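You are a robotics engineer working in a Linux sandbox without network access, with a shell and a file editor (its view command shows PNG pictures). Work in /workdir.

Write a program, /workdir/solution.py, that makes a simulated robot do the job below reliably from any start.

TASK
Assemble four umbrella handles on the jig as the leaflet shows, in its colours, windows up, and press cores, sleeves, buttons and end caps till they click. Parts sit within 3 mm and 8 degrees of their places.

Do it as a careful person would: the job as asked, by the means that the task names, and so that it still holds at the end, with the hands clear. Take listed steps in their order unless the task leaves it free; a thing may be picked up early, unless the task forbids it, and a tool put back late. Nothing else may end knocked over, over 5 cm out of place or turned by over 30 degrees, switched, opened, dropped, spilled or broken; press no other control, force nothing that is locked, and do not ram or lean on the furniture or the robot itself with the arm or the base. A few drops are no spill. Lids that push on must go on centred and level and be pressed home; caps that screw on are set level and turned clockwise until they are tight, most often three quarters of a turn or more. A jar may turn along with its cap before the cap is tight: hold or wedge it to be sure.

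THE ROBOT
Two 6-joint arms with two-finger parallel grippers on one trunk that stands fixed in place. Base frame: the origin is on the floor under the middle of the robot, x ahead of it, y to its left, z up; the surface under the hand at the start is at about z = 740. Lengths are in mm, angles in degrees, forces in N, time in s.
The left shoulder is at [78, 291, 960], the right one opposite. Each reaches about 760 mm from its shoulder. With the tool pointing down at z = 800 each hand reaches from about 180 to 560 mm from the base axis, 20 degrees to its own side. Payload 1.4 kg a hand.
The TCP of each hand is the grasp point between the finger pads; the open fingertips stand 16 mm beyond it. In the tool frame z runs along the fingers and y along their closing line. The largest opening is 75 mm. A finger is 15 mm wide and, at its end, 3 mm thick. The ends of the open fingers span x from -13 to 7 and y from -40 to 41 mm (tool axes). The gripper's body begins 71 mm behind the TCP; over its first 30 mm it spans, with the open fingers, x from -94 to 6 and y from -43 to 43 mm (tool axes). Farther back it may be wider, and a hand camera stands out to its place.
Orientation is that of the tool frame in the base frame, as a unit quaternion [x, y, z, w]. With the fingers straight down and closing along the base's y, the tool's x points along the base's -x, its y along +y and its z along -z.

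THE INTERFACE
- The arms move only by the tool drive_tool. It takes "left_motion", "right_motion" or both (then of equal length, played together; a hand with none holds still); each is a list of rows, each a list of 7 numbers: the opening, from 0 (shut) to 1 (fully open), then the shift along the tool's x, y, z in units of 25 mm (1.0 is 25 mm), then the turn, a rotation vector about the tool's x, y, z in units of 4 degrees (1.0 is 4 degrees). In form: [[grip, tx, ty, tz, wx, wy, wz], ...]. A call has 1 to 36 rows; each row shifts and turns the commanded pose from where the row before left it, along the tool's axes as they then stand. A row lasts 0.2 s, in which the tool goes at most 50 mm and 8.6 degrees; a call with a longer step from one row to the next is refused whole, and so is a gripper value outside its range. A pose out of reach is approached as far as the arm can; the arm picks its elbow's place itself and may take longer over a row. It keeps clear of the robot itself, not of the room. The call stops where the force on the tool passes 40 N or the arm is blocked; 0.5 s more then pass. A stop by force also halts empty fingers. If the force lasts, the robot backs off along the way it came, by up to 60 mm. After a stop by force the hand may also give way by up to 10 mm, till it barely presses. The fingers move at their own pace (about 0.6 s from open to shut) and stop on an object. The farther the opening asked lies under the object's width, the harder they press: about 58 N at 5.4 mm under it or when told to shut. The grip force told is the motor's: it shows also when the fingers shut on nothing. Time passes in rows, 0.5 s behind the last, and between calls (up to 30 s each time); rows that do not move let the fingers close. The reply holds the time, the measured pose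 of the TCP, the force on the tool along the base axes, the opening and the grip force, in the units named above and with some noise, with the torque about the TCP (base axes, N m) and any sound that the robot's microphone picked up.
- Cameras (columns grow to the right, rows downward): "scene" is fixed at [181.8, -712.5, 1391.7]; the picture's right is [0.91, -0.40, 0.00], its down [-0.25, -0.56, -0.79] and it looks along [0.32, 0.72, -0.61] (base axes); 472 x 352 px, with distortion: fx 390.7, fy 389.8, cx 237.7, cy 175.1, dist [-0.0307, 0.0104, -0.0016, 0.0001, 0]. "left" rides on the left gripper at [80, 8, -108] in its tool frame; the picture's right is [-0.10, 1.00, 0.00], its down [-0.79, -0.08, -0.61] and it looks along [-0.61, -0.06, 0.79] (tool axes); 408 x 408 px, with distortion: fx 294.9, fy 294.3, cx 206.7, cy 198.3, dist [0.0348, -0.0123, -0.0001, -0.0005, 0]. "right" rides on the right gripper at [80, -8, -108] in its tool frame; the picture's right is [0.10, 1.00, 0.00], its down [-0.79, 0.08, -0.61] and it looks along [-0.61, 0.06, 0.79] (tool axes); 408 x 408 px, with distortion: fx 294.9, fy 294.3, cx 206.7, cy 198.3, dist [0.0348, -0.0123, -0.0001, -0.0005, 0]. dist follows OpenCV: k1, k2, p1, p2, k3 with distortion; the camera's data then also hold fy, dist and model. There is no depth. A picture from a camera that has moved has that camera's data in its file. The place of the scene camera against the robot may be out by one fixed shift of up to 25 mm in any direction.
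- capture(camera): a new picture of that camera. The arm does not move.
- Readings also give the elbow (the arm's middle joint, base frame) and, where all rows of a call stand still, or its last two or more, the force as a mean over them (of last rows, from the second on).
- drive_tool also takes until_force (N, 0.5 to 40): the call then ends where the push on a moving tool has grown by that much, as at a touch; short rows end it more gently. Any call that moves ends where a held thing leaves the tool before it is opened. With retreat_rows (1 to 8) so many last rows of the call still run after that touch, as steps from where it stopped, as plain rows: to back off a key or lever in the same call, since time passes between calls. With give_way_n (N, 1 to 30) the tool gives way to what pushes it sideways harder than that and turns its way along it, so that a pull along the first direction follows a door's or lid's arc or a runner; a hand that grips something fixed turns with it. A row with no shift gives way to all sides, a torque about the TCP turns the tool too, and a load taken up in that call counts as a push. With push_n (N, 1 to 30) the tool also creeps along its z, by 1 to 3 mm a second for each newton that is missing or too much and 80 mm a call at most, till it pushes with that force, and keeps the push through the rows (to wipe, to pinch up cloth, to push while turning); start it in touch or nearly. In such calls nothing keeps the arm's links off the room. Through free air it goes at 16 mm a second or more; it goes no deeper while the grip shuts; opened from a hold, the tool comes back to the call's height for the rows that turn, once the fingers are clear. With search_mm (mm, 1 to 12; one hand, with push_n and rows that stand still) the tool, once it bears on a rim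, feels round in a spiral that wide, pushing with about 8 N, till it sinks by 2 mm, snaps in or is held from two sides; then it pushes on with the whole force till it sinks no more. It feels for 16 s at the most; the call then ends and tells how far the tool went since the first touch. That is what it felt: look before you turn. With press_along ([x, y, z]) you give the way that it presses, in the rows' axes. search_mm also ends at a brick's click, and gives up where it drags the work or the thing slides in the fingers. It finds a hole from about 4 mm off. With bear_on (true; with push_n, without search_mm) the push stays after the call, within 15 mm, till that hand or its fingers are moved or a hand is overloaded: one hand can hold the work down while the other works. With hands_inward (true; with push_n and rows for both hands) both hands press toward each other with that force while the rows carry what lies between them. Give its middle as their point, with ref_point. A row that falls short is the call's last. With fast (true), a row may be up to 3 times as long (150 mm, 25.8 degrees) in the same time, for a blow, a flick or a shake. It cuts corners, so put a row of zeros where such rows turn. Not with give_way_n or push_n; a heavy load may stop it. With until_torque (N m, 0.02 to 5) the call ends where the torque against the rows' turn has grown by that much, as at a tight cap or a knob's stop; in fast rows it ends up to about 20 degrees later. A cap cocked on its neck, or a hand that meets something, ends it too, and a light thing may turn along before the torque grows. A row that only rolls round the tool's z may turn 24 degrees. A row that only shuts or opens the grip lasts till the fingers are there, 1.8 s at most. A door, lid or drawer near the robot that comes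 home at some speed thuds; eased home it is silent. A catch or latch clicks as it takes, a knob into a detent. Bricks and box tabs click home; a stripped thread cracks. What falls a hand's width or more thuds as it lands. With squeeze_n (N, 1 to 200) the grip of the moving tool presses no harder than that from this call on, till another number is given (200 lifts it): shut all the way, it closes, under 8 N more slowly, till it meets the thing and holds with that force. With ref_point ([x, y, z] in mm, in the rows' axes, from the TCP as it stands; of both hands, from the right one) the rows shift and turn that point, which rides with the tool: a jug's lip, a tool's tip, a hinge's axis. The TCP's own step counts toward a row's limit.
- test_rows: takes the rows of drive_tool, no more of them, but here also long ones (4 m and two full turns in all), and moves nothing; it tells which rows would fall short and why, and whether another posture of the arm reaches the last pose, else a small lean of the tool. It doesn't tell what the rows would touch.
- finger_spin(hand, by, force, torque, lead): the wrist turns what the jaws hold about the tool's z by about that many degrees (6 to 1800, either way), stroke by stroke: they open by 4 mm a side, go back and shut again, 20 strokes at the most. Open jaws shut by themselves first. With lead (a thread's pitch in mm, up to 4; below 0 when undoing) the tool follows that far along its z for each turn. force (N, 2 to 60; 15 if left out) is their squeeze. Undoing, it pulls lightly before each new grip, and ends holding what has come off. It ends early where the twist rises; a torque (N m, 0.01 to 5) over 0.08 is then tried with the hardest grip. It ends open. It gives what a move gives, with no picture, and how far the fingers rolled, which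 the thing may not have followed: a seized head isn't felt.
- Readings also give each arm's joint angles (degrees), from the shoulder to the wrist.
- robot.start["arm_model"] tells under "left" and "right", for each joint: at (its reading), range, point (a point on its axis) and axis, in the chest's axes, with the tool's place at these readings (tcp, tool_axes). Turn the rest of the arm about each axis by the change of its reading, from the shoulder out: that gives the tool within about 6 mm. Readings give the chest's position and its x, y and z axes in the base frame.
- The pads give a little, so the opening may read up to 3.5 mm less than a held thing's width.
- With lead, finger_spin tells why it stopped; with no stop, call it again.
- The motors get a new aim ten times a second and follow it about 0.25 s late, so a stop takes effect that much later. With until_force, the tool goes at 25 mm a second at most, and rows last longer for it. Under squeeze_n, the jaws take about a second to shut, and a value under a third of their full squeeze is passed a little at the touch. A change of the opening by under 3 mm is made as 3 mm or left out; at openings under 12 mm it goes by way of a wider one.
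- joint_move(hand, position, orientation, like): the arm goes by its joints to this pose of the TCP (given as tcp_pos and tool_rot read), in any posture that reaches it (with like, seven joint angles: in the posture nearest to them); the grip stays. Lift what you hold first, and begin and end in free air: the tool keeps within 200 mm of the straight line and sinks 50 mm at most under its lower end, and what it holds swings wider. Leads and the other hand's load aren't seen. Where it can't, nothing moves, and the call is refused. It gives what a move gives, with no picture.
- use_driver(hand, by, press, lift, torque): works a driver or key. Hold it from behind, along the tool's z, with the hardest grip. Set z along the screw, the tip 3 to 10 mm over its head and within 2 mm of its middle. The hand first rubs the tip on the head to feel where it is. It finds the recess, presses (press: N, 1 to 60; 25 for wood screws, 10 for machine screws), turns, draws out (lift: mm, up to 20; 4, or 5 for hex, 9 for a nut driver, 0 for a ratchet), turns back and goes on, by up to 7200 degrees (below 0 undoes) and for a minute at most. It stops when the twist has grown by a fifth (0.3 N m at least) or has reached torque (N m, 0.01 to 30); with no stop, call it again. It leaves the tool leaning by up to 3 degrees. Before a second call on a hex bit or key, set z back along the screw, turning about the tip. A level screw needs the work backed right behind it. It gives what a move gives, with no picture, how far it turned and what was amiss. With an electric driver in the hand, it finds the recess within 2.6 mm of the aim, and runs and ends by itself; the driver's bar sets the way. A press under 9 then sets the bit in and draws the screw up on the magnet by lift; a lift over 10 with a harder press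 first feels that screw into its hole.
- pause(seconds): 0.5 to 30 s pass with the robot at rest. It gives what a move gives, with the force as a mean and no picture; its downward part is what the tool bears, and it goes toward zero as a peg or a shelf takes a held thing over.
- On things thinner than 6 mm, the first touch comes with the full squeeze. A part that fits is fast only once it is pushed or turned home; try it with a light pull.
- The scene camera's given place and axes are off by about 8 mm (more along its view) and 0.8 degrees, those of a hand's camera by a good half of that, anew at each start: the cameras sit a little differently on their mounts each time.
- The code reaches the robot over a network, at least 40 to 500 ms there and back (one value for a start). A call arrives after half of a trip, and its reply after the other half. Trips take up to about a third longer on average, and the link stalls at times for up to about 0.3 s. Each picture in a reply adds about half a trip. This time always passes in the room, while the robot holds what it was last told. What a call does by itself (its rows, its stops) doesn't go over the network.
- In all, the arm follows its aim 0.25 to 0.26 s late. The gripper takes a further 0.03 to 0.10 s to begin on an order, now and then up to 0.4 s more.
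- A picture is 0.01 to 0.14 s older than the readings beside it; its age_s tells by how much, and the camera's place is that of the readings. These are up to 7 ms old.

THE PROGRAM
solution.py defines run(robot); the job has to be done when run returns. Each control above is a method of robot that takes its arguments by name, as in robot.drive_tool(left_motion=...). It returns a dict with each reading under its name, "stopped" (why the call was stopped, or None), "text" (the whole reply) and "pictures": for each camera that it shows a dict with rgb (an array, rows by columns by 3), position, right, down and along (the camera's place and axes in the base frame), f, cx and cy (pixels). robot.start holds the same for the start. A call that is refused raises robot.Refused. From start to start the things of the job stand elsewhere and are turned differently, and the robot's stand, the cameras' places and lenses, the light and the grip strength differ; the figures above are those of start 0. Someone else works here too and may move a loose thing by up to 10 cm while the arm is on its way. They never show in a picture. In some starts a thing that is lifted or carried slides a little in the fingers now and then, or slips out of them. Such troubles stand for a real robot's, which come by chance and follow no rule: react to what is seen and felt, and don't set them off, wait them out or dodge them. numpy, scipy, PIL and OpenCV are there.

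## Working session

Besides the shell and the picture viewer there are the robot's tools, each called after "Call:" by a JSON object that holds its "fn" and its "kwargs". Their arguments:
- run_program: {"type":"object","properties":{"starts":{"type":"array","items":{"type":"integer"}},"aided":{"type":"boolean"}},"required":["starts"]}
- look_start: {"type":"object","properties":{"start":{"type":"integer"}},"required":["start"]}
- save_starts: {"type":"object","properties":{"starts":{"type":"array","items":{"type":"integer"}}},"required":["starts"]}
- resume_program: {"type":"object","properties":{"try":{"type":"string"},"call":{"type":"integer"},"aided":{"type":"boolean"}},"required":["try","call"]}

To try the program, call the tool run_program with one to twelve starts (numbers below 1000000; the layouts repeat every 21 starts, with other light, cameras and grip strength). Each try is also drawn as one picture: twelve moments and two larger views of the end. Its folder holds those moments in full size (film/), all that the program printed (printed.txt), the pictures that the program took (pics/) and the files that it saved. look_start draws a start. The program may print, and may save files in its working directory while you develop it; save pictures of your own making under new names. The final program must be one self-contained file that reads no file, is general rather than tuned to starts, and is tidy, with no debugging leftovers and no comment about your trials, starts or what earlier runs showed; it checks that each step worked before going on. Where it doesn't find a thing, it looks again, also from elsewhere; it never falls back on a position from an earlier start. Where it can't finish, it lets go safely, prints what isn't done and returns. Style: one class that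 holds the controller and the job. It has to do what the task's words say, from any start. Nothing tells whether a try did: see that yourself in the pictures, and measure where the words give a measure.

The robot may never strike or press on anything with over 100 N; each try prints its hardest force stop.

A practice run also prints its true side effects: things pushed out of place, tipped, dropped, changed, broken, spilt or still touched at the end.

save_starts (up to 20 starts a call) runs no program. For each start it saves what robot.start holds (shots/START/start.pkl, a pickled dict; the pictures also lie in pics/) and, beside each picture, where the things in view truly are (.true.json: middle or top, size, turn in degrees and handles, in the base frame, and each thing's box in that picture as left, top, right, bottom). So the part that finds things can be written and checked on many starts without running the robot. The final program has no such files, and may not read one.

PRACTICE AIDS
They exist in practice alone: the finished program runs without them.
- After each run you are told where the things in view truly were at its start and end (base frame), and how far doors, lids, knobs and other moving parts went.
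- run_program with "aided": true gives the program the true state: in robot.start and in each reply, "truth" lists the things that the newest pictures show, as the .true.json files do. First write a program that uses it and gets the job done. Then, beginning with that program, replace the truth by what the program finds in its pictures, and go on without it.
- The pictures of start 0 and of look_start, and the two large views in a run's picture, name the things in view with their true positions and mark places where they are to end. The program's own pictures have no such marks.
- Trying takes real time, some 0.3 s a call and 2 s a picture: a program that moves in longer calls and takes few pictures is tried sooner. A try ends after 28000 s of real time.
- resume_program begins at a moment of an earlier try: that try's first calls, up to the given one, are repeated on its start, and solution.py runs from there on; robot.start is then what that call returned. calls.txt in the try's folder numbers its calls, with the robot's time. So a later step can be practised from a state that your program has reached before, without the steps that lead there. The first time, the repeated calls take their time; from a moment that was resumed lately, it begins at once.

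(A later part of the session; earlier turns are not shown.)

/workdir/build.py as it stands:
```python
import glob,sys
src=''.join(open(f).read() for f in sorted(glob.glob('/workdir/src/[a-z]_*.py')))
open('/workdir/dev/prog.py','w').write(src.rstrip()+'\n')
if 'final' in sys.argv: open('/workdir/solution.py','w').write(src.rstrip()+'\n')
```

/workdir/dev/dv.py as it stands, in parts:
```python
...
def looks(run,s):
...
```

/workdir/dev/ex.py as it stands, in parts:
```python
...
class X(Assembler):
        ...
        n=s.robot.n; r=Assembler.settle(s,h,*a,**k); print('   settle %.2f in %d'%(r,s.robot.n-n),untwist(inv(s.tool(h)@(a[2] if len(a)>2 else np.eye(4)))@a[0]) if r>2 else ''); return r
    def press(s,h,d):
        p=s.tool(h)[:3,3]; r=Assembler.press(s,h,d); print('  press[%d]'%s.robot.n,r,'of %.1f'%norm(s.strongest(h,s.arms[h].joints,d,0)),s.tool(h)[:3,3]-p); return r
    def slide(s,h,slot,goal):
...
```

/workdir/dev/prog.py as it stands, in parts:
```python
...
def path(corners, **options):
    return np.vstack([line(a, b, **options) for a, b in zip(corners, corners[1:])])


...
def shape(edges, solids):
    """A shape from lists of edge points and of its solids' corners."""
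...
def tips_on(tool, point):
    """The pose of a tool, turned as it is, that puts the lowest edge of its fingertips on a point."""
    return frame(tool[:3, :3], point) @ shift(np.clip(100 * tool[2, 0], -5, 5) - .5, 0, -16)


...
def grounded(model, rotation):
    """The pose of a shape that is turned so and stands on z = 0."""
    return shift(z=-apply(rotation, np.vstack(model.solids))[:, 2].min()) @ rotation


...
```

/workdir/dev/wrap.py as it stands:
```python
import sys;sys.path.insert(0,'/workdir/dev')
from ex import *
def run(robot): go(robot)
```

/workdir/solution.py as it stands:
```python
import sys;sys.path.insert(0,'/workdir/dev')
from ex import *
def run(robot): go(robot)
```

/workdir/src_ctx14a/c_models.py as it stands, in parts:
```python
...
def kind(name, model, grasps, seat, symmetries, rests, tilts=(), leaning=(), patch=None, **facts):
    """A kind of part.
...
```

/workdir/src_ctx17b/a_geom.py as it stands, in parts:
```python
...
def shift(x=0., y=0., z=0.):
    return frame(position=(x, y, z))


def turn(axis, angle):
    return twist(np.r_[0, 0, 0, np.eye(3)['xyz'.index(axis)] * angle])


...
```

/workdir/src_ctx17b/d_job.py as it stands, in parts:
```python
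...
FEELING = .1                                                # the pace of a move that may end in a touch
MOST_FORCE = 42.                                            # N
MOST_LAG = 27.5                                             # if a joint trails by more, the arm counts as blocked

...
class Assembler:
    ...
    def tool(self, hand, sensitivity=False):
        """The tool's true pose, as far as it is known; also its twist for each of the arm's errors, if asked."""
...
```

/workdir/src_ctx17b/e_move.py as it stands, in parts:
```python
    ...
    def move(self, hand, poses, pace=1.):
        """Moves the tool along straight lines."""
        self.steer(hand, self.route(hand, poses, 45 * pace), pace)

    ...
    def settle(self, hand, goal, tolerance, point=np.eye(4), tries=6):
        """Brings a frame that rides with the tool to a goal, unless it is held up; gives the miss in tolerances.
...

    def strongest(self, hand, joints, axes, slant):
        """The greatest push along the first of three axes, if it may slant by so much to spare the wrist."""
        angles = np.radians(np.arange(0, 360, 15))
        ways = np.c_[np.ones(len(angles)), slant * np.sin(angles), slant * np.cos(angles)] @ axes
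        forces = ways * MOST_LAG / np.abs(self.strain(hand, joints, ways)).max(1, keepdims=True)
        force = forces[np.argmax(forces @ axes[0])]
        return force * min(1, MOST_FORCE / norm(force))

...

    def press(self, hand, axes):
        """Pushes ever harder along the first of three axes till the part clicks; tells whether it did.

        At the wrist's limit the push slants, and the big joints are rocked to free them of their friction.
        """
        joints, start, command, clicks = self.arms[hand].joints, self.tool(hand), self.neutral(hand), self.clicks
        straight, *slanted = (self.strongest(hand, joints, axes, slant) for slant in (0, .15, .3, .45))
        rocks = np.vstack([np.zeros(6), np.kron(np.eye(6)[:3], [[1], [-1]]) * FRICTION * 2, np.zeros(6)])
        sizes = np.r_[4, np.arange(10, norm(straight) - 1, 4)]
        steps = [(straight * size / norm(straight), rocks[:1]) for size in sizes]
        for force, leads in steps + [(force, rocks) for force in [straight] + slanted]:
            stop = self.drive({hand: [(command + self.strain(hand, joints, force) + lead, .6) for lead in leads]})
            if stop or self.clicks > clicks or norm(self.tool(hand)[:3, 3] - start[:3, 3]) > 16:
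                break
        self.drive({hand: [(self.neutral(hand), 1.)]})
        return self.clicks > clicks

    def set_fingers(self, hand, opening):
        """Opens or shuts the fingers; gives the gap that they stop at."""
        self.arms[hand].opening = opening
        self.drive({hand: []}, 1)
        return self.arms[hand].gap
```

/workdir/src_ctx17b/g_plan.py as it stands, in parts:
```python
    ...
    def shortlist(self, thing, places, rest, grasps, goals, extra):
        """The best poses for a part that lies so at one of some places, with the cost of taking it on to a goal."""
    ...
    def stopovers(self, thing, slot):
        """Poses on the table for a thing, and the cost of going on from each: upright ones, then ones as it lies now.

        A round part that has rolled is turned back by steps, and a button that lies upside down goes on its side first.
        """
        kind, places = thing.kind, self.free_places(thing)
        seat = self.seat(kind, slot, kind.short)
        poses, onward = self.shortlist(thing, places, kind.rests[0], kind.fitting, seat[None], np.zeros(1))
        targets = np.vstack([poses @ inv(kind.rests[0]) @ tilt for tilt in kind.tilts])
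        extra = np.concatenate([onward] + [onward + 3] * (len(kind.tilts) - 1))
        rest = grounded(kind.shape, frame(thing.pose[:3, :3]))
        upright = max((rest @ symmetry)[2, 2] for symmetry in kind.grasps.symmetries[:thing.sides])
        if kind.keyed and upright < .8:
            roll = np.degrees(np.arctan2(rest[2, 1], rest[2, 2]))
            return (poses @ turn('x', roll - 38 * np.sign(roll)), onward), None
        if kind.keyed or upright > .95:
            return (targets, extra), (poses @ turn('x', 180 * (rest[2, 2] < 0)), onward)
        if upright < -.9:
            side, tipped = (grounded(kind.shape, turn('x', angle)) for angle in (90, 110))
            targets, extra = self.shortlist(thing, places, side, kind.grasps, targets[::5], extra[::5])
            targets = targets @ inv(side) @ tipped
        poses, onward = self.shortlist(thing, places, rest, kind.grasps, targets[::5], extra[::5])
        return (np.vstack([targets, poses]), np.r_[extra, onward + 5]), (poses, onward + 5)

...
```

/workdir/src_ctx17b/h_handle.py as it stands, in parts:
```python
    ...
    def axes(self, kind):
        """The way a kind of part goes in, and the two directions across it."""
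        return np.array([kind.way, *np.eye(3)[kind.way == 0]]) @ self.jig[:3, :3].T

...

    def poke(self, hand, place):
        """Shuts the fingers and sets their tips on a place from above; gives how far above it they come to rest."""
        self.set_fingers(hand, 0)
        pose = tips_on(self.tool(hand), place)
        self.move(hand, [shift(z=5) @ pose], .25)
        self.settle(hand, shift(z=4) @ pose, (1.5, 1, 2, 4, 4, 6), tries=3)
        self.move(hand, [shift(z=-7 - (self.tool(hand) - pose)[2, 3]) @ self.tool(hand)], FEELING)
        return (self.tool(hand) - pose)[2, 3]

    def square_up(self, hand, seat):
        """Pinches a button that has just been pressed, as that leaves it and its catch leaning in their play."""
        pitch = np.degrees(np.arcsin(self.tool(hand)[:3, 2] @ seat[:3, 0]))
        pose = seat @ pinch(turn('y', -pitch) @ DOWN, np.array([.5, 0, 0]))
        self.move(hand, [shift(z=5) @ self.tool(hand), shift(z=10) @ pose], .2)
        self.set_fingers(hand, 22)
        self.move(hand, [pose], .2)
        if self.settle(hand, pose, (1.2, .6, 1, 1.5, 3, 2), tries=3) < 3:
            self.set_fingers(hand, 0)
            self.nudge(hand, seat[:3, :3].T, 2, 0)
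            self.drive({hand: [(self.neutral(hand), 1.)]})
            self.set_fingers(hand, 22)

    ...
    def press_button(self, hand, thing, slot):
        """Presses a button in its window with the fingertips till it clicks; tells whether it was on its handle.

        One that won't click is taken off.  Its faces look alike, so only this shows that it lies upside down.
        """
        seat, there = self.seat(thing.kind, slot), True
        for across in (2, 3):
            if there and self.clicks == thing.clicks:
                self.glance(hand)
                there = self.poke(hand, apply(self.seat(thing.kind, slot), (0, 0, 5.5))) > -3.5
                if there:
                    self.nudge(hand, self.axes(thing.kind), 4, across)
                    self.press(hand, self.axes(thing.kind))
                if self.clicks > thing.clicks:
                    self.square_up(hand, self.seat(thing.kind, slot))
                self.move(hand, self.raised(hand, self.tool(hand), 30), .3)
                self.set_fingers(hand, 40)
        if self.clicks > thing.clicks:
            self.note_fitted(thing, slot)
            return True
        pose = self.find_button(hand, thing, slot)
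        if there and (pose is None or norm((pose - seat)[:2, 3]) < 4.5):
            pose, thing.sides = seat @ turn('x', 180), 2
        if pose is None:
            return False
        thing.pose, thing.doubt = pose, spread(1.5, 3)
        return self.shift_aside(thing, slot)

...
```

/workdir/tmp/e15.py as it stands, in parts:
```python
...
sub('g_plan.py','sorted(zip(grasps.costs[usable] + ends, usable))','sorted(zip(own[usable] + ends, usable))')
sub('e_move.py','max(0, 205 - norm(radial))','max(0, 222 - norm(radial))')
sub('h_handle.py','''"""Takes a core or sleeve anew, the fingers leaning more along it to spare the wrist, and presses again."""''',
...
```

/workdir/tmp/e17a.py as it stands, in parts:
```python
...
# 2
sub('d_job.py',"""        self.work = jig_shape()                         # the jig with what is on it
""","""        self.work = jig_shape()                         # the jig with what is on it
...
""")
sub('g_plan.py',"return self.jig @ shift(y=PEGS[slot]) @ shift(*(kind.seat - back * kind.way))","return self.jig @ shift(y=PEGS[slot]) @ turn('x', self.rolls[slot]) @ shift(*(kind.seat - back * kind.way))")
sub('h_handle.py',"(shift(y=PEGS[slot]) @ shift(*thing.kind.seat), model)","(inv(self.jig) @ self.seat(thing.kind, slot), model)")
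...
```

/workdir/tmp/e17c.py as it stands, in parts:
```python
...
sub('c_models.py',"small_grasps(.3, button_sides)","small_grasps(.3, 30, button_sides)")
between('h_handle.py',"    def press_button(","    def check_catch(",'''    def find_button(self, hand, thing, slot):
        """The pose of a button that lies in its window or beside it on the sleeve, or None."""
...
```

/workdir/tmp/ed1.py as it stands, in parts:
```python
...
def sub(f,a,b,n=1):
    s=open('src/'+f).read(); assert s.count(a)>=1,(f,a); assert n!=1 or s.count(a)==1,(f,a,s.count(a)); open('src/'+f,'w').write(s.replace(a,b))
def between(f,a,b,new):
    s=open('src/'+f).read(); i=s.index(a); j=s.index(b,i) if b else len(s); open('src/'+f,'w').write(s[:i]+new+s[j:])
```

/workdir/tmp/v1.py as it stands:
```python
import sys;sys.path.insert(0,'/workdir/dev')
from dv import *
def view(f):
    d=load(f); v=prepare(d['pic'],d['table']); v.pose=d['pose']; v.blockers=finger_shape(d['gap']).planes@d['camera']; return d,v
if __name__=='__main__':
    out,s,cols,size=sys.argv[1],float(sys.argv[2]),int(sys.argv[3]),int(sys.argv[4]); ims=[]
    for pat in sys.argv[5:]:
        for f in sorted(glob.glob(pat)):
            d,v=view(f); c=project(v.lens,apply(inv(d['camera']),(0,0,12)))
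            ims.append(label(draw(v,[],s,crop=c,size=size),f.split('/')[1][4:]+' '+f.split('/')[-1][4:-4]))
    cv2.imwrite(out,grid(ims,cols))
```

```bash
cd /workdir; cp -r src src_ctx18a; cat > tmp/e18a.py <<'E'
import sys; sys.path.insert(0,'tmp'); from ed1 import *
sub('g_plan.py',"""            side, tipped = (grounded(kind.shape, turn('x', angle)) for angle in (90, 110))
            targets, extra = self.shortlist(thing, places, side, kind.grasps, targets[::5], extra[::5])
            targets = targets @ inv(side) @ tipped
""","""            side, *tips = (grounded(kind.shape, turn('x', angle)) for angle in (90, 110, 114, 118))
            targets, extra = self.shortlist(thing, places, side, kind.grasps, targets[::5], extra[::5])
            targets, extra = np.vstack([targets @ inv(side) @ tip for tip in tips]), np.r_[extra, extra + 2, extra + 4]
""")
sub('e_move.py','''    def press(self, hand, axes):
        """Pushes ever harder along the first of three axes till the part clicks; tells whether it did.
''','''    def press(self, hand, axes, most=MOST_FORCE):
        """Pushes ever harder along the first of three axes till the part clicks; tells whether it did.
''')
sub('e_move.py',"""        straight, *slanted = (self.strongest(hand, joints, axes, slant) for slant in (0, .15, .3, .45))
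""","""        straight, *slanted = (self.strongest(hand, joints, axes, slant, most) for slant in (0, .15, .3, .45))
        slanted = [force for force in slanted if (force - straight) @ axes[0] > 0]
""")
sub('e_move.py',"def strongest(self, hand, joints, axes, slant):","def strongest(self, hand, joints, axes, slant, most=MOST_FORCE):")
sub('e_move.py',"return force * min(1, MOST_FORCE / norm(force))","return force * min(1, most / norm(force))")
sub('d_job.py',"MOST_FORCE = 42.                                            # N\n","MOST_FORCE, MOST_TIP_FORCE = 42., 32.                       # N, on a held part and with the bare fingertips\n")
sub('h_handle.py',"                    self.press(hand, self.axes(thing.kind))\n","                    self.press(hand, self.axes(thing.kind), MOST_TIP_FORCE)\n")
between('h_handle.py',"    def poke(self, hand, place):","    def square_up(",'''    def poke(self, hand, place):
        """Shuts the fingers and sets their tips on a place from above; gives how far above it they come to rest.

        If they land beside it, they come down anew, aiming off by that much.
        """
        self.set_fingers(hand, 0)
        pose = aim = tips_on(self.tool(hand), place)
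        for _ in range(3):
            self.move(hand, [shift(z=5) @ self.tool(hand)] * (aim is not pose) + [shift(z=5) @ aim], .25)
            self.settle(hand, shift(z=4) @ aim, (1.5, 1, 2, 4, 4, 6), tries=3)
            self.move(hand, [shift(z=-7 - (self.tool(hand) - pose)[2, 3]) @ self.tool(hand)], FEELING)
            x, y, z = (self.tool(hand) - pose)[:3, 3]
            if np.hypot(x / 3.5, y / 2.2) < 1:
                break
            aim = shift(-.7 * x, -.7 * y) @ aim
        return z

''')
E
python tmp/e18a.py; cat tmp/ed1.py; sed -i 's/def press(s,h,d):/def press(s,h,d,*a):/; s/p=s.tool(h)\[:3,3\]; r=Assembler.press(s,h,d); print(.  press\[%d\].%s.robot.n,r,/p=s.tool(h)[:3,3]; n=s.robot.n; r=Assembler.press(s,h,d,*a); print("  press[%d]"%s.robot.n,r,/; s/norm(s.strongest(h,s.arms\[h\].joints,d,0)),s.tool(h)\[:3,3\]-p)/norm(s.strongest(h,s.arms[h].joints,d,0,*a)),s.tool(h)[:3,3]-p,"steps",s.robot.n-n-1)/' dev/ex.py; grep -n -A1 "def press(" dev/ex.py; grep -n -A20 "def poke" src/h_handle.py; python build.py; grep -n "def shift" -A3 src/a_geom.py
```

```text
import re
def sub(f,a,b,n=1):
    s=open('src/'+f).read(); assert s.count(a)>=1,(f,a); assert n!=1 or s.count(a)==1,(f,a,s.count(a)); open('src/'+f,'w').write(s.replace(a,b))
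def between(f,a,b,new):
    s=open('src/'+f).read(); i=s.index(a); j=s.index(b,i) if b else len(s); open('src/'+f,'w').write(s[:i]+new+s[j:])
89:    def press(s,h,d,*a):
90-        p=s.tool(h)[:3,3]; n=s.robot.n; r=Assembler.press(s,h,d,*a); print("  press[%d]"%s.robot.n,r,'of %.1f'%norm(s.strongest(h,s.arms[h].joints,d,0,*a)),s.tool(h)[:3,3]-p,"steps",s.robot.n-n-1); return r
367:    def poke(self, hand, place):
368-        """Shuts the fingers and sets their tips on a place from above; gives how far above it they come to rest.
369-
370-        If they land beside it, they come down anew, aiming off by that much.
371-        """
372-        self.set_fingers(hand, 0)
373-        pose = aim = tips_on(self.tool(hand), place)
374-        for _ in range(3):
375-            self.move(hand, [shift(z=5) @ self.tool(hand)] * (aim is not pose) + [shift(z=5) @ aim], .25)
376-            self.settle(hand, shift(z=4) @ aim, (1.5, 1, 2, 4, 4, 6), tries=3)
377-            self.move(hand, [shift(z=-7 - (self.tool(hand) - pose)[2, 3]) @ self.tool(hand)], FEELING)
378-            x, y, z = (self.tool(hand) - pose)[:3, 3]
379-            if np.hypot(x / 3.5, y / 2.2) < 1:
380-                break
381-            aim = shift(-.7 * x, -.7 * y) @ aim
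382-        return z
383-
384-    def square_up(self, hand, seat):
385-        """Pinches a button that has just been pressed, as that leaves it and its catch leaning in their play."""
386-        pitch = np.degrees(np.arcsin(self.tool(hand)[:3, 2] @ seat[:3, 0]))
387-        pose = seat @ pinch(turn('y', -pitch) @ DOWN, np.array([.5, 0, 0]))
41:def shift(x=0., y=0., z=0.):
42-    return frame(position=(x, y, z))
43-
44-
```

```bash
cd /workdir; sed -i 's/MOST_FORCE, MOST_TIP_FORCE = 42., 32. /MOST_FORCE, MOST_TIP_FORCE = 42., 34. /' src/d_job.py; for s in 1052 1059 1062 1051; do echo "#### $s"; grep -B7 -A1 "Trying again" runs/072_start$s/out.txt | grep -v "jig\[" | sed -E 's/ +/ /g; s/; the commanded.*//' | cut -c1-165; done; cat tmp/last.py
```

```text
#### 1052
 nudge (4.5, 7.5) 5.2 (0.2 0.1) r[-0.2 2.2 -0.2]
 slide 5.2 (0.2 0.1) r[-0.2 2.2 -0.2] -> 9.6 (-1.5 1.7) r[-0.4 0.7 -0.2]
 press[449] False of 19.9 [ 7.54 0.56 -1.67]
 settle 0.40 in 2 
 [461] REPLY left hand out of reach, approached as far as the arm can: row 2 (row 2: joint 4 at its end (1 is at the shoulder); short by 8.0 mm and 2.0 degrees) | he
 press[462] True of 30.6 [7.89 4.45 8.55]
 [465] REPLY left hand out of reach, approached as far as the arm can: row 1 (row 1: joint 4 at its end (1 is at the shoulder); short by 31.0 mm and 6.0 degrees)
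Trying again: the arm met something on its way
 in steer < move < let_go < mount < fit_part < persist call 465
--
 settle 0.67 in 1 
 slide 8.4 (0.3 -0.4) r[-0.6 0. 0. ] -> 2.9 (0.4 -0.6) r[-0.1 0.6 -0.3]
 entered[975] [ 0. -0.5]
 slide 2.9 (0.4 -0.6) r[-0.1 0.6 -0.3] -> 3.0 (0.8 -1.2) r[0.1 1.2 0.1]
 nudge (2.5, 1.5) 3.0 (1.4 -1.2) r[0.1 1.2 0.1]
 press[987] False of 24.1 [1.01 0.2 0.31]
Trying again: the cap does not go home
 in mount < fit_part < persist call 987
#### 1059
 locate[654] button True [-0.15 0.77 -0.27 1.2 0.5 0.19] | true red button (468 -412 744) yaw -46.0 tilt 0
 locate[656] button True [ 0.22 -0.16 -0.34 0.96 -0.29 0.46] | true red button (468 -412 744) yaw -46.0 tilt 0
 settle 0.74 in 3 
 grip[662] gap 10.5 Q 0.58 [-0.34 -0.06 -0.1 -0.01 2.39 0.09] 
 [664] REPLY stopped in row 2 (right hand): the held thing left the tool
Trying again: the arm met something on its way
 in steer < move < put_down < shift_aside < fit_part < persist call 664
#### 1062
 inspect[78+4] black button (485 -35 752) yaw 5 tilt 4 s1.02 -> (485 -34 752) yaw 1 tilt 3 s0.93 | true black button (487 -34 752) yaw 4.0 tilt 0
 stage? black button (485 -34 752) yaw 1 tilt 3 s0.93 direct None
 pick[82] left cost 3.4 w 11.2 open 25.2 [ -7.4 0. 13.5 0. -42. 0. ] tool [ -0. -39. 1.]
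 locate[84] button True [-0.41 -0.14 0.09 -2.05 -1.09 1.44] | true black button (487 -34 752) yaw 4.0 tilt 0
 locate[86] button False [ 0. -0. 0. -0. -0. -0.] | no truth near
Trying again: the button is not where it was seen
 in pick < shift_aside < clear_jig < persist call 86
--
 stage? white button (251 -172 743) yaw 37 tilt 3 s0.83 direct left 5.8
 pick[738] left cost 5.8 w 11.2 open 25.2 [ -4.2 0. 17.2 0. -30. 0. ] tool [ -38. -17. -139.]
 locate[741] button True [ 2.35 0.71 2.04 -1.17 3.68 0.83] | true white button (251 -173 744) yaw 39.0 tilt 0
 locate[743] button True [-1.51 -0.49 1.62 -1.56 0.73 0.24] | true white button (251 -173 744) yaw 39.0 tilt 0
 [744] REPLY left hand out of reach, approached as far as the arm can: row 4 (row 4: the arm would meet the robot's body; short by 7.0 mm and 1.0 degrees)
Trying again: the arm met something on its way
 in steer < move < pick < fit_part < persist call 744
#### 1051
 locate[508] sleeve True [-0.37 0.43 0.1 1.04 0.19 0.15] | true teal grip sleeve (367 205 770) yaw -178.0 tilt 90
 locate[510] sleeve True [-0.06 0.03 0.32 0.66 -0.09 0.22] | true teal grip sleeve (367 205 770) yaw -178.0 tilt 90
 settle 0.78 in 1 
 ROLL 48.0
 grip[514] gap 38.1 Q 0.53 [-0.2 0.25 0.32 48.15 -0.06 0.02] SLID
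 mount[514]
Trying again: the sleeve sits askew in the fingers
 in mount < fit_part < persist call 514
import sys,glob,json,cv2,numpy as np
# usage: run:start:x,y,z ...  -> latest pictures that have this point well in view
ims=[]
for a in sys.argv[1:]:
    run,s,p=a.split(':'); p=np.array(eval(p),float)
    fs=sorted(glob.glob('runs/%s_start%s/pics/*.json'%(run,s)),key=lambda f:-int(f.split('/')[-1].split('_')[0])); k=0; last=10**6
    for f in fs:
        j=json.load(open(f)); n=int(f.split('/')[-1].split('_')[0])
        if 'position' not in j: j=j.get('camera',j)
        d=p-j['position']; c=np.array([d@j['right'],d@j['down'],d@j['along']])
        u=295*c[:2]/c[2]+204
        if c[2]>0 and 25<u[0]<383 and 20<u[1]<250 and n<last-4:
            im=cv2.imread(f[:-5]+'.png'); cv2.circle(im,tuple(int(x) for x in u),3,(0,255,255),1); cv2.putText(im,'%s %d'%(s,n),(4,16),0,.5,(0,255,255)); ims.append(im); k+=1; last=n
            if k==3: break
    ims+=[np.zeros_like(ims[0])]*(-len(ims)%3)
cv2.imwrite('tmp/o.png',np.vstack([np.hstack(ims[i:i+3]) for i in range(0,len(ims),3)]))
```

```bash
cd /workdir; ls runs/072_start1052/film; python - <<'E'
import cv2,numpy as np
ims=[]
for s in (1052,1057):
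    im=cv2.imread(f'runs/072_start{s}/film.png'); print(im.shape); h=im.shape[0]; ims.append(im[int(h*.55):])
cv2.imwrite('tmp/o.png',np.vstack(ims))
E
```

```text
00_0s.png
01_53s.png
02_100s.png
03_183s.png
04_290s.png
05_450s.png
06_622s.png
07_854s.png
08_1055s.png
09_1298s.png
10_1518s.png
11_1845s.png
(1000, 1280, 3)
(1000, 1280, 3)
```

View /workdir/tmp/o.png

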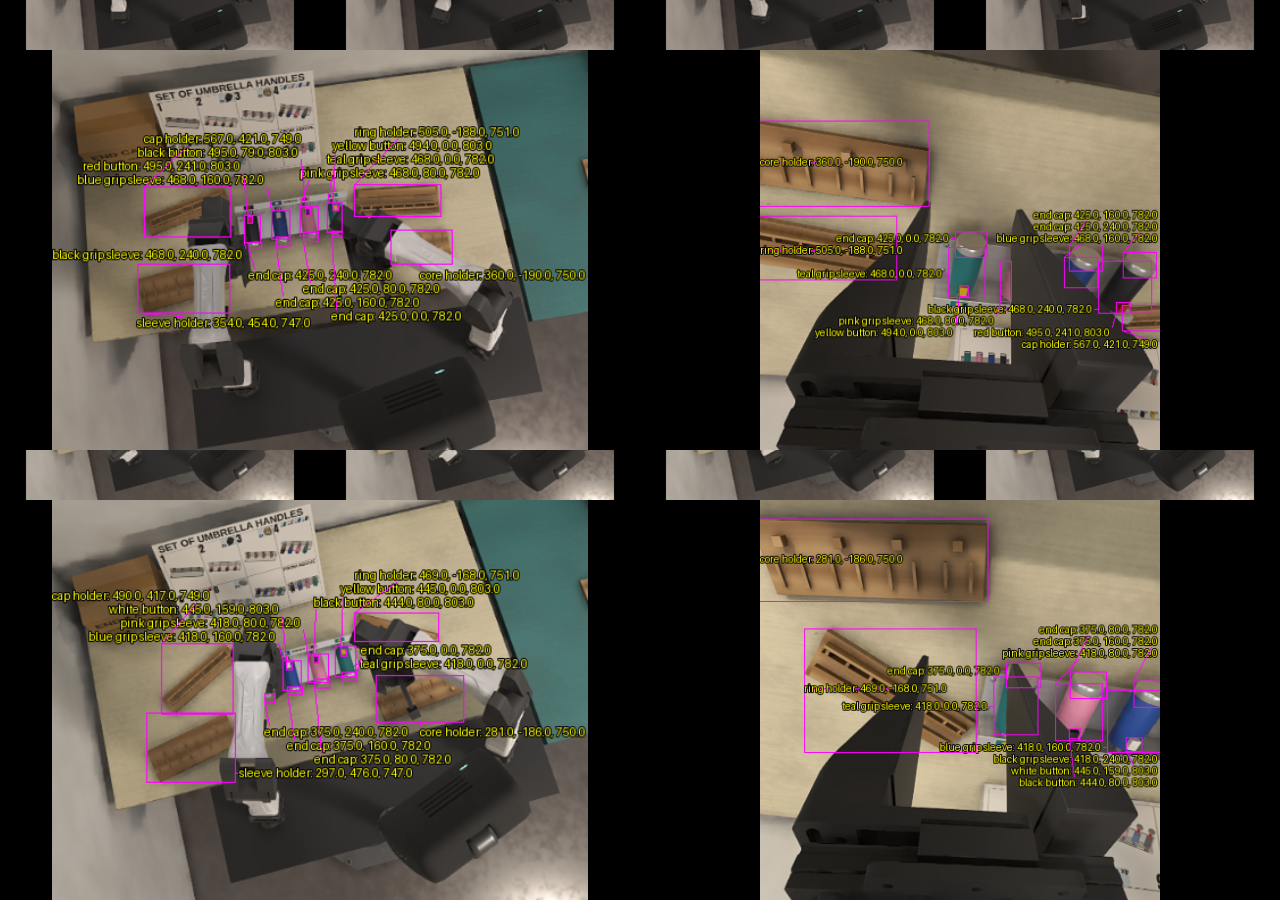

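```bash
cd /workdir; cat > tmp/lt.py <<'E'
from v1 import *
run=sys.argv[1]
for st in sys.argv[2:]:
    L=looks(run,st); last={}
    for d in L:
        for t in d['truth']:
            if 'button' in t['name']: last[t['name']]=(d['n'],t['centre'],t.get('yaw'),t.get('tilt'))
    print(st,L[-1]['n'],last)
E
python tmp/lt.py 072 1052 1057; python build.py; cp dev/wrap.py solution.py; awk 'length>120' dev/prog.py | head
```

```text
1052 1155 {'white button': (1155, [495.0, 160.0, 803.0], -179.0, 0), 'black button': (1155, [495.0, 79.0, 803.0], -1.0, 1), 'red button': (1133, [495.0, 241.0, 803.0], 180.0, 0), 'yellow button': (1155, [494.0, 0.0, 803.0], 0.0, 3)}
1057 1148 {'white button': (1127, [445.0, 159.0, 803.0], 0.0, 1), 'black button': (1148, [444.0, 80.0, 803.0], 0.0, 2), 'yellow button': (1148, [445.0, 0.0, 803.0], 180.0, 1), 'red button': (1127, [444.0, 240.0, 803.0], -179.0, 4)}
```

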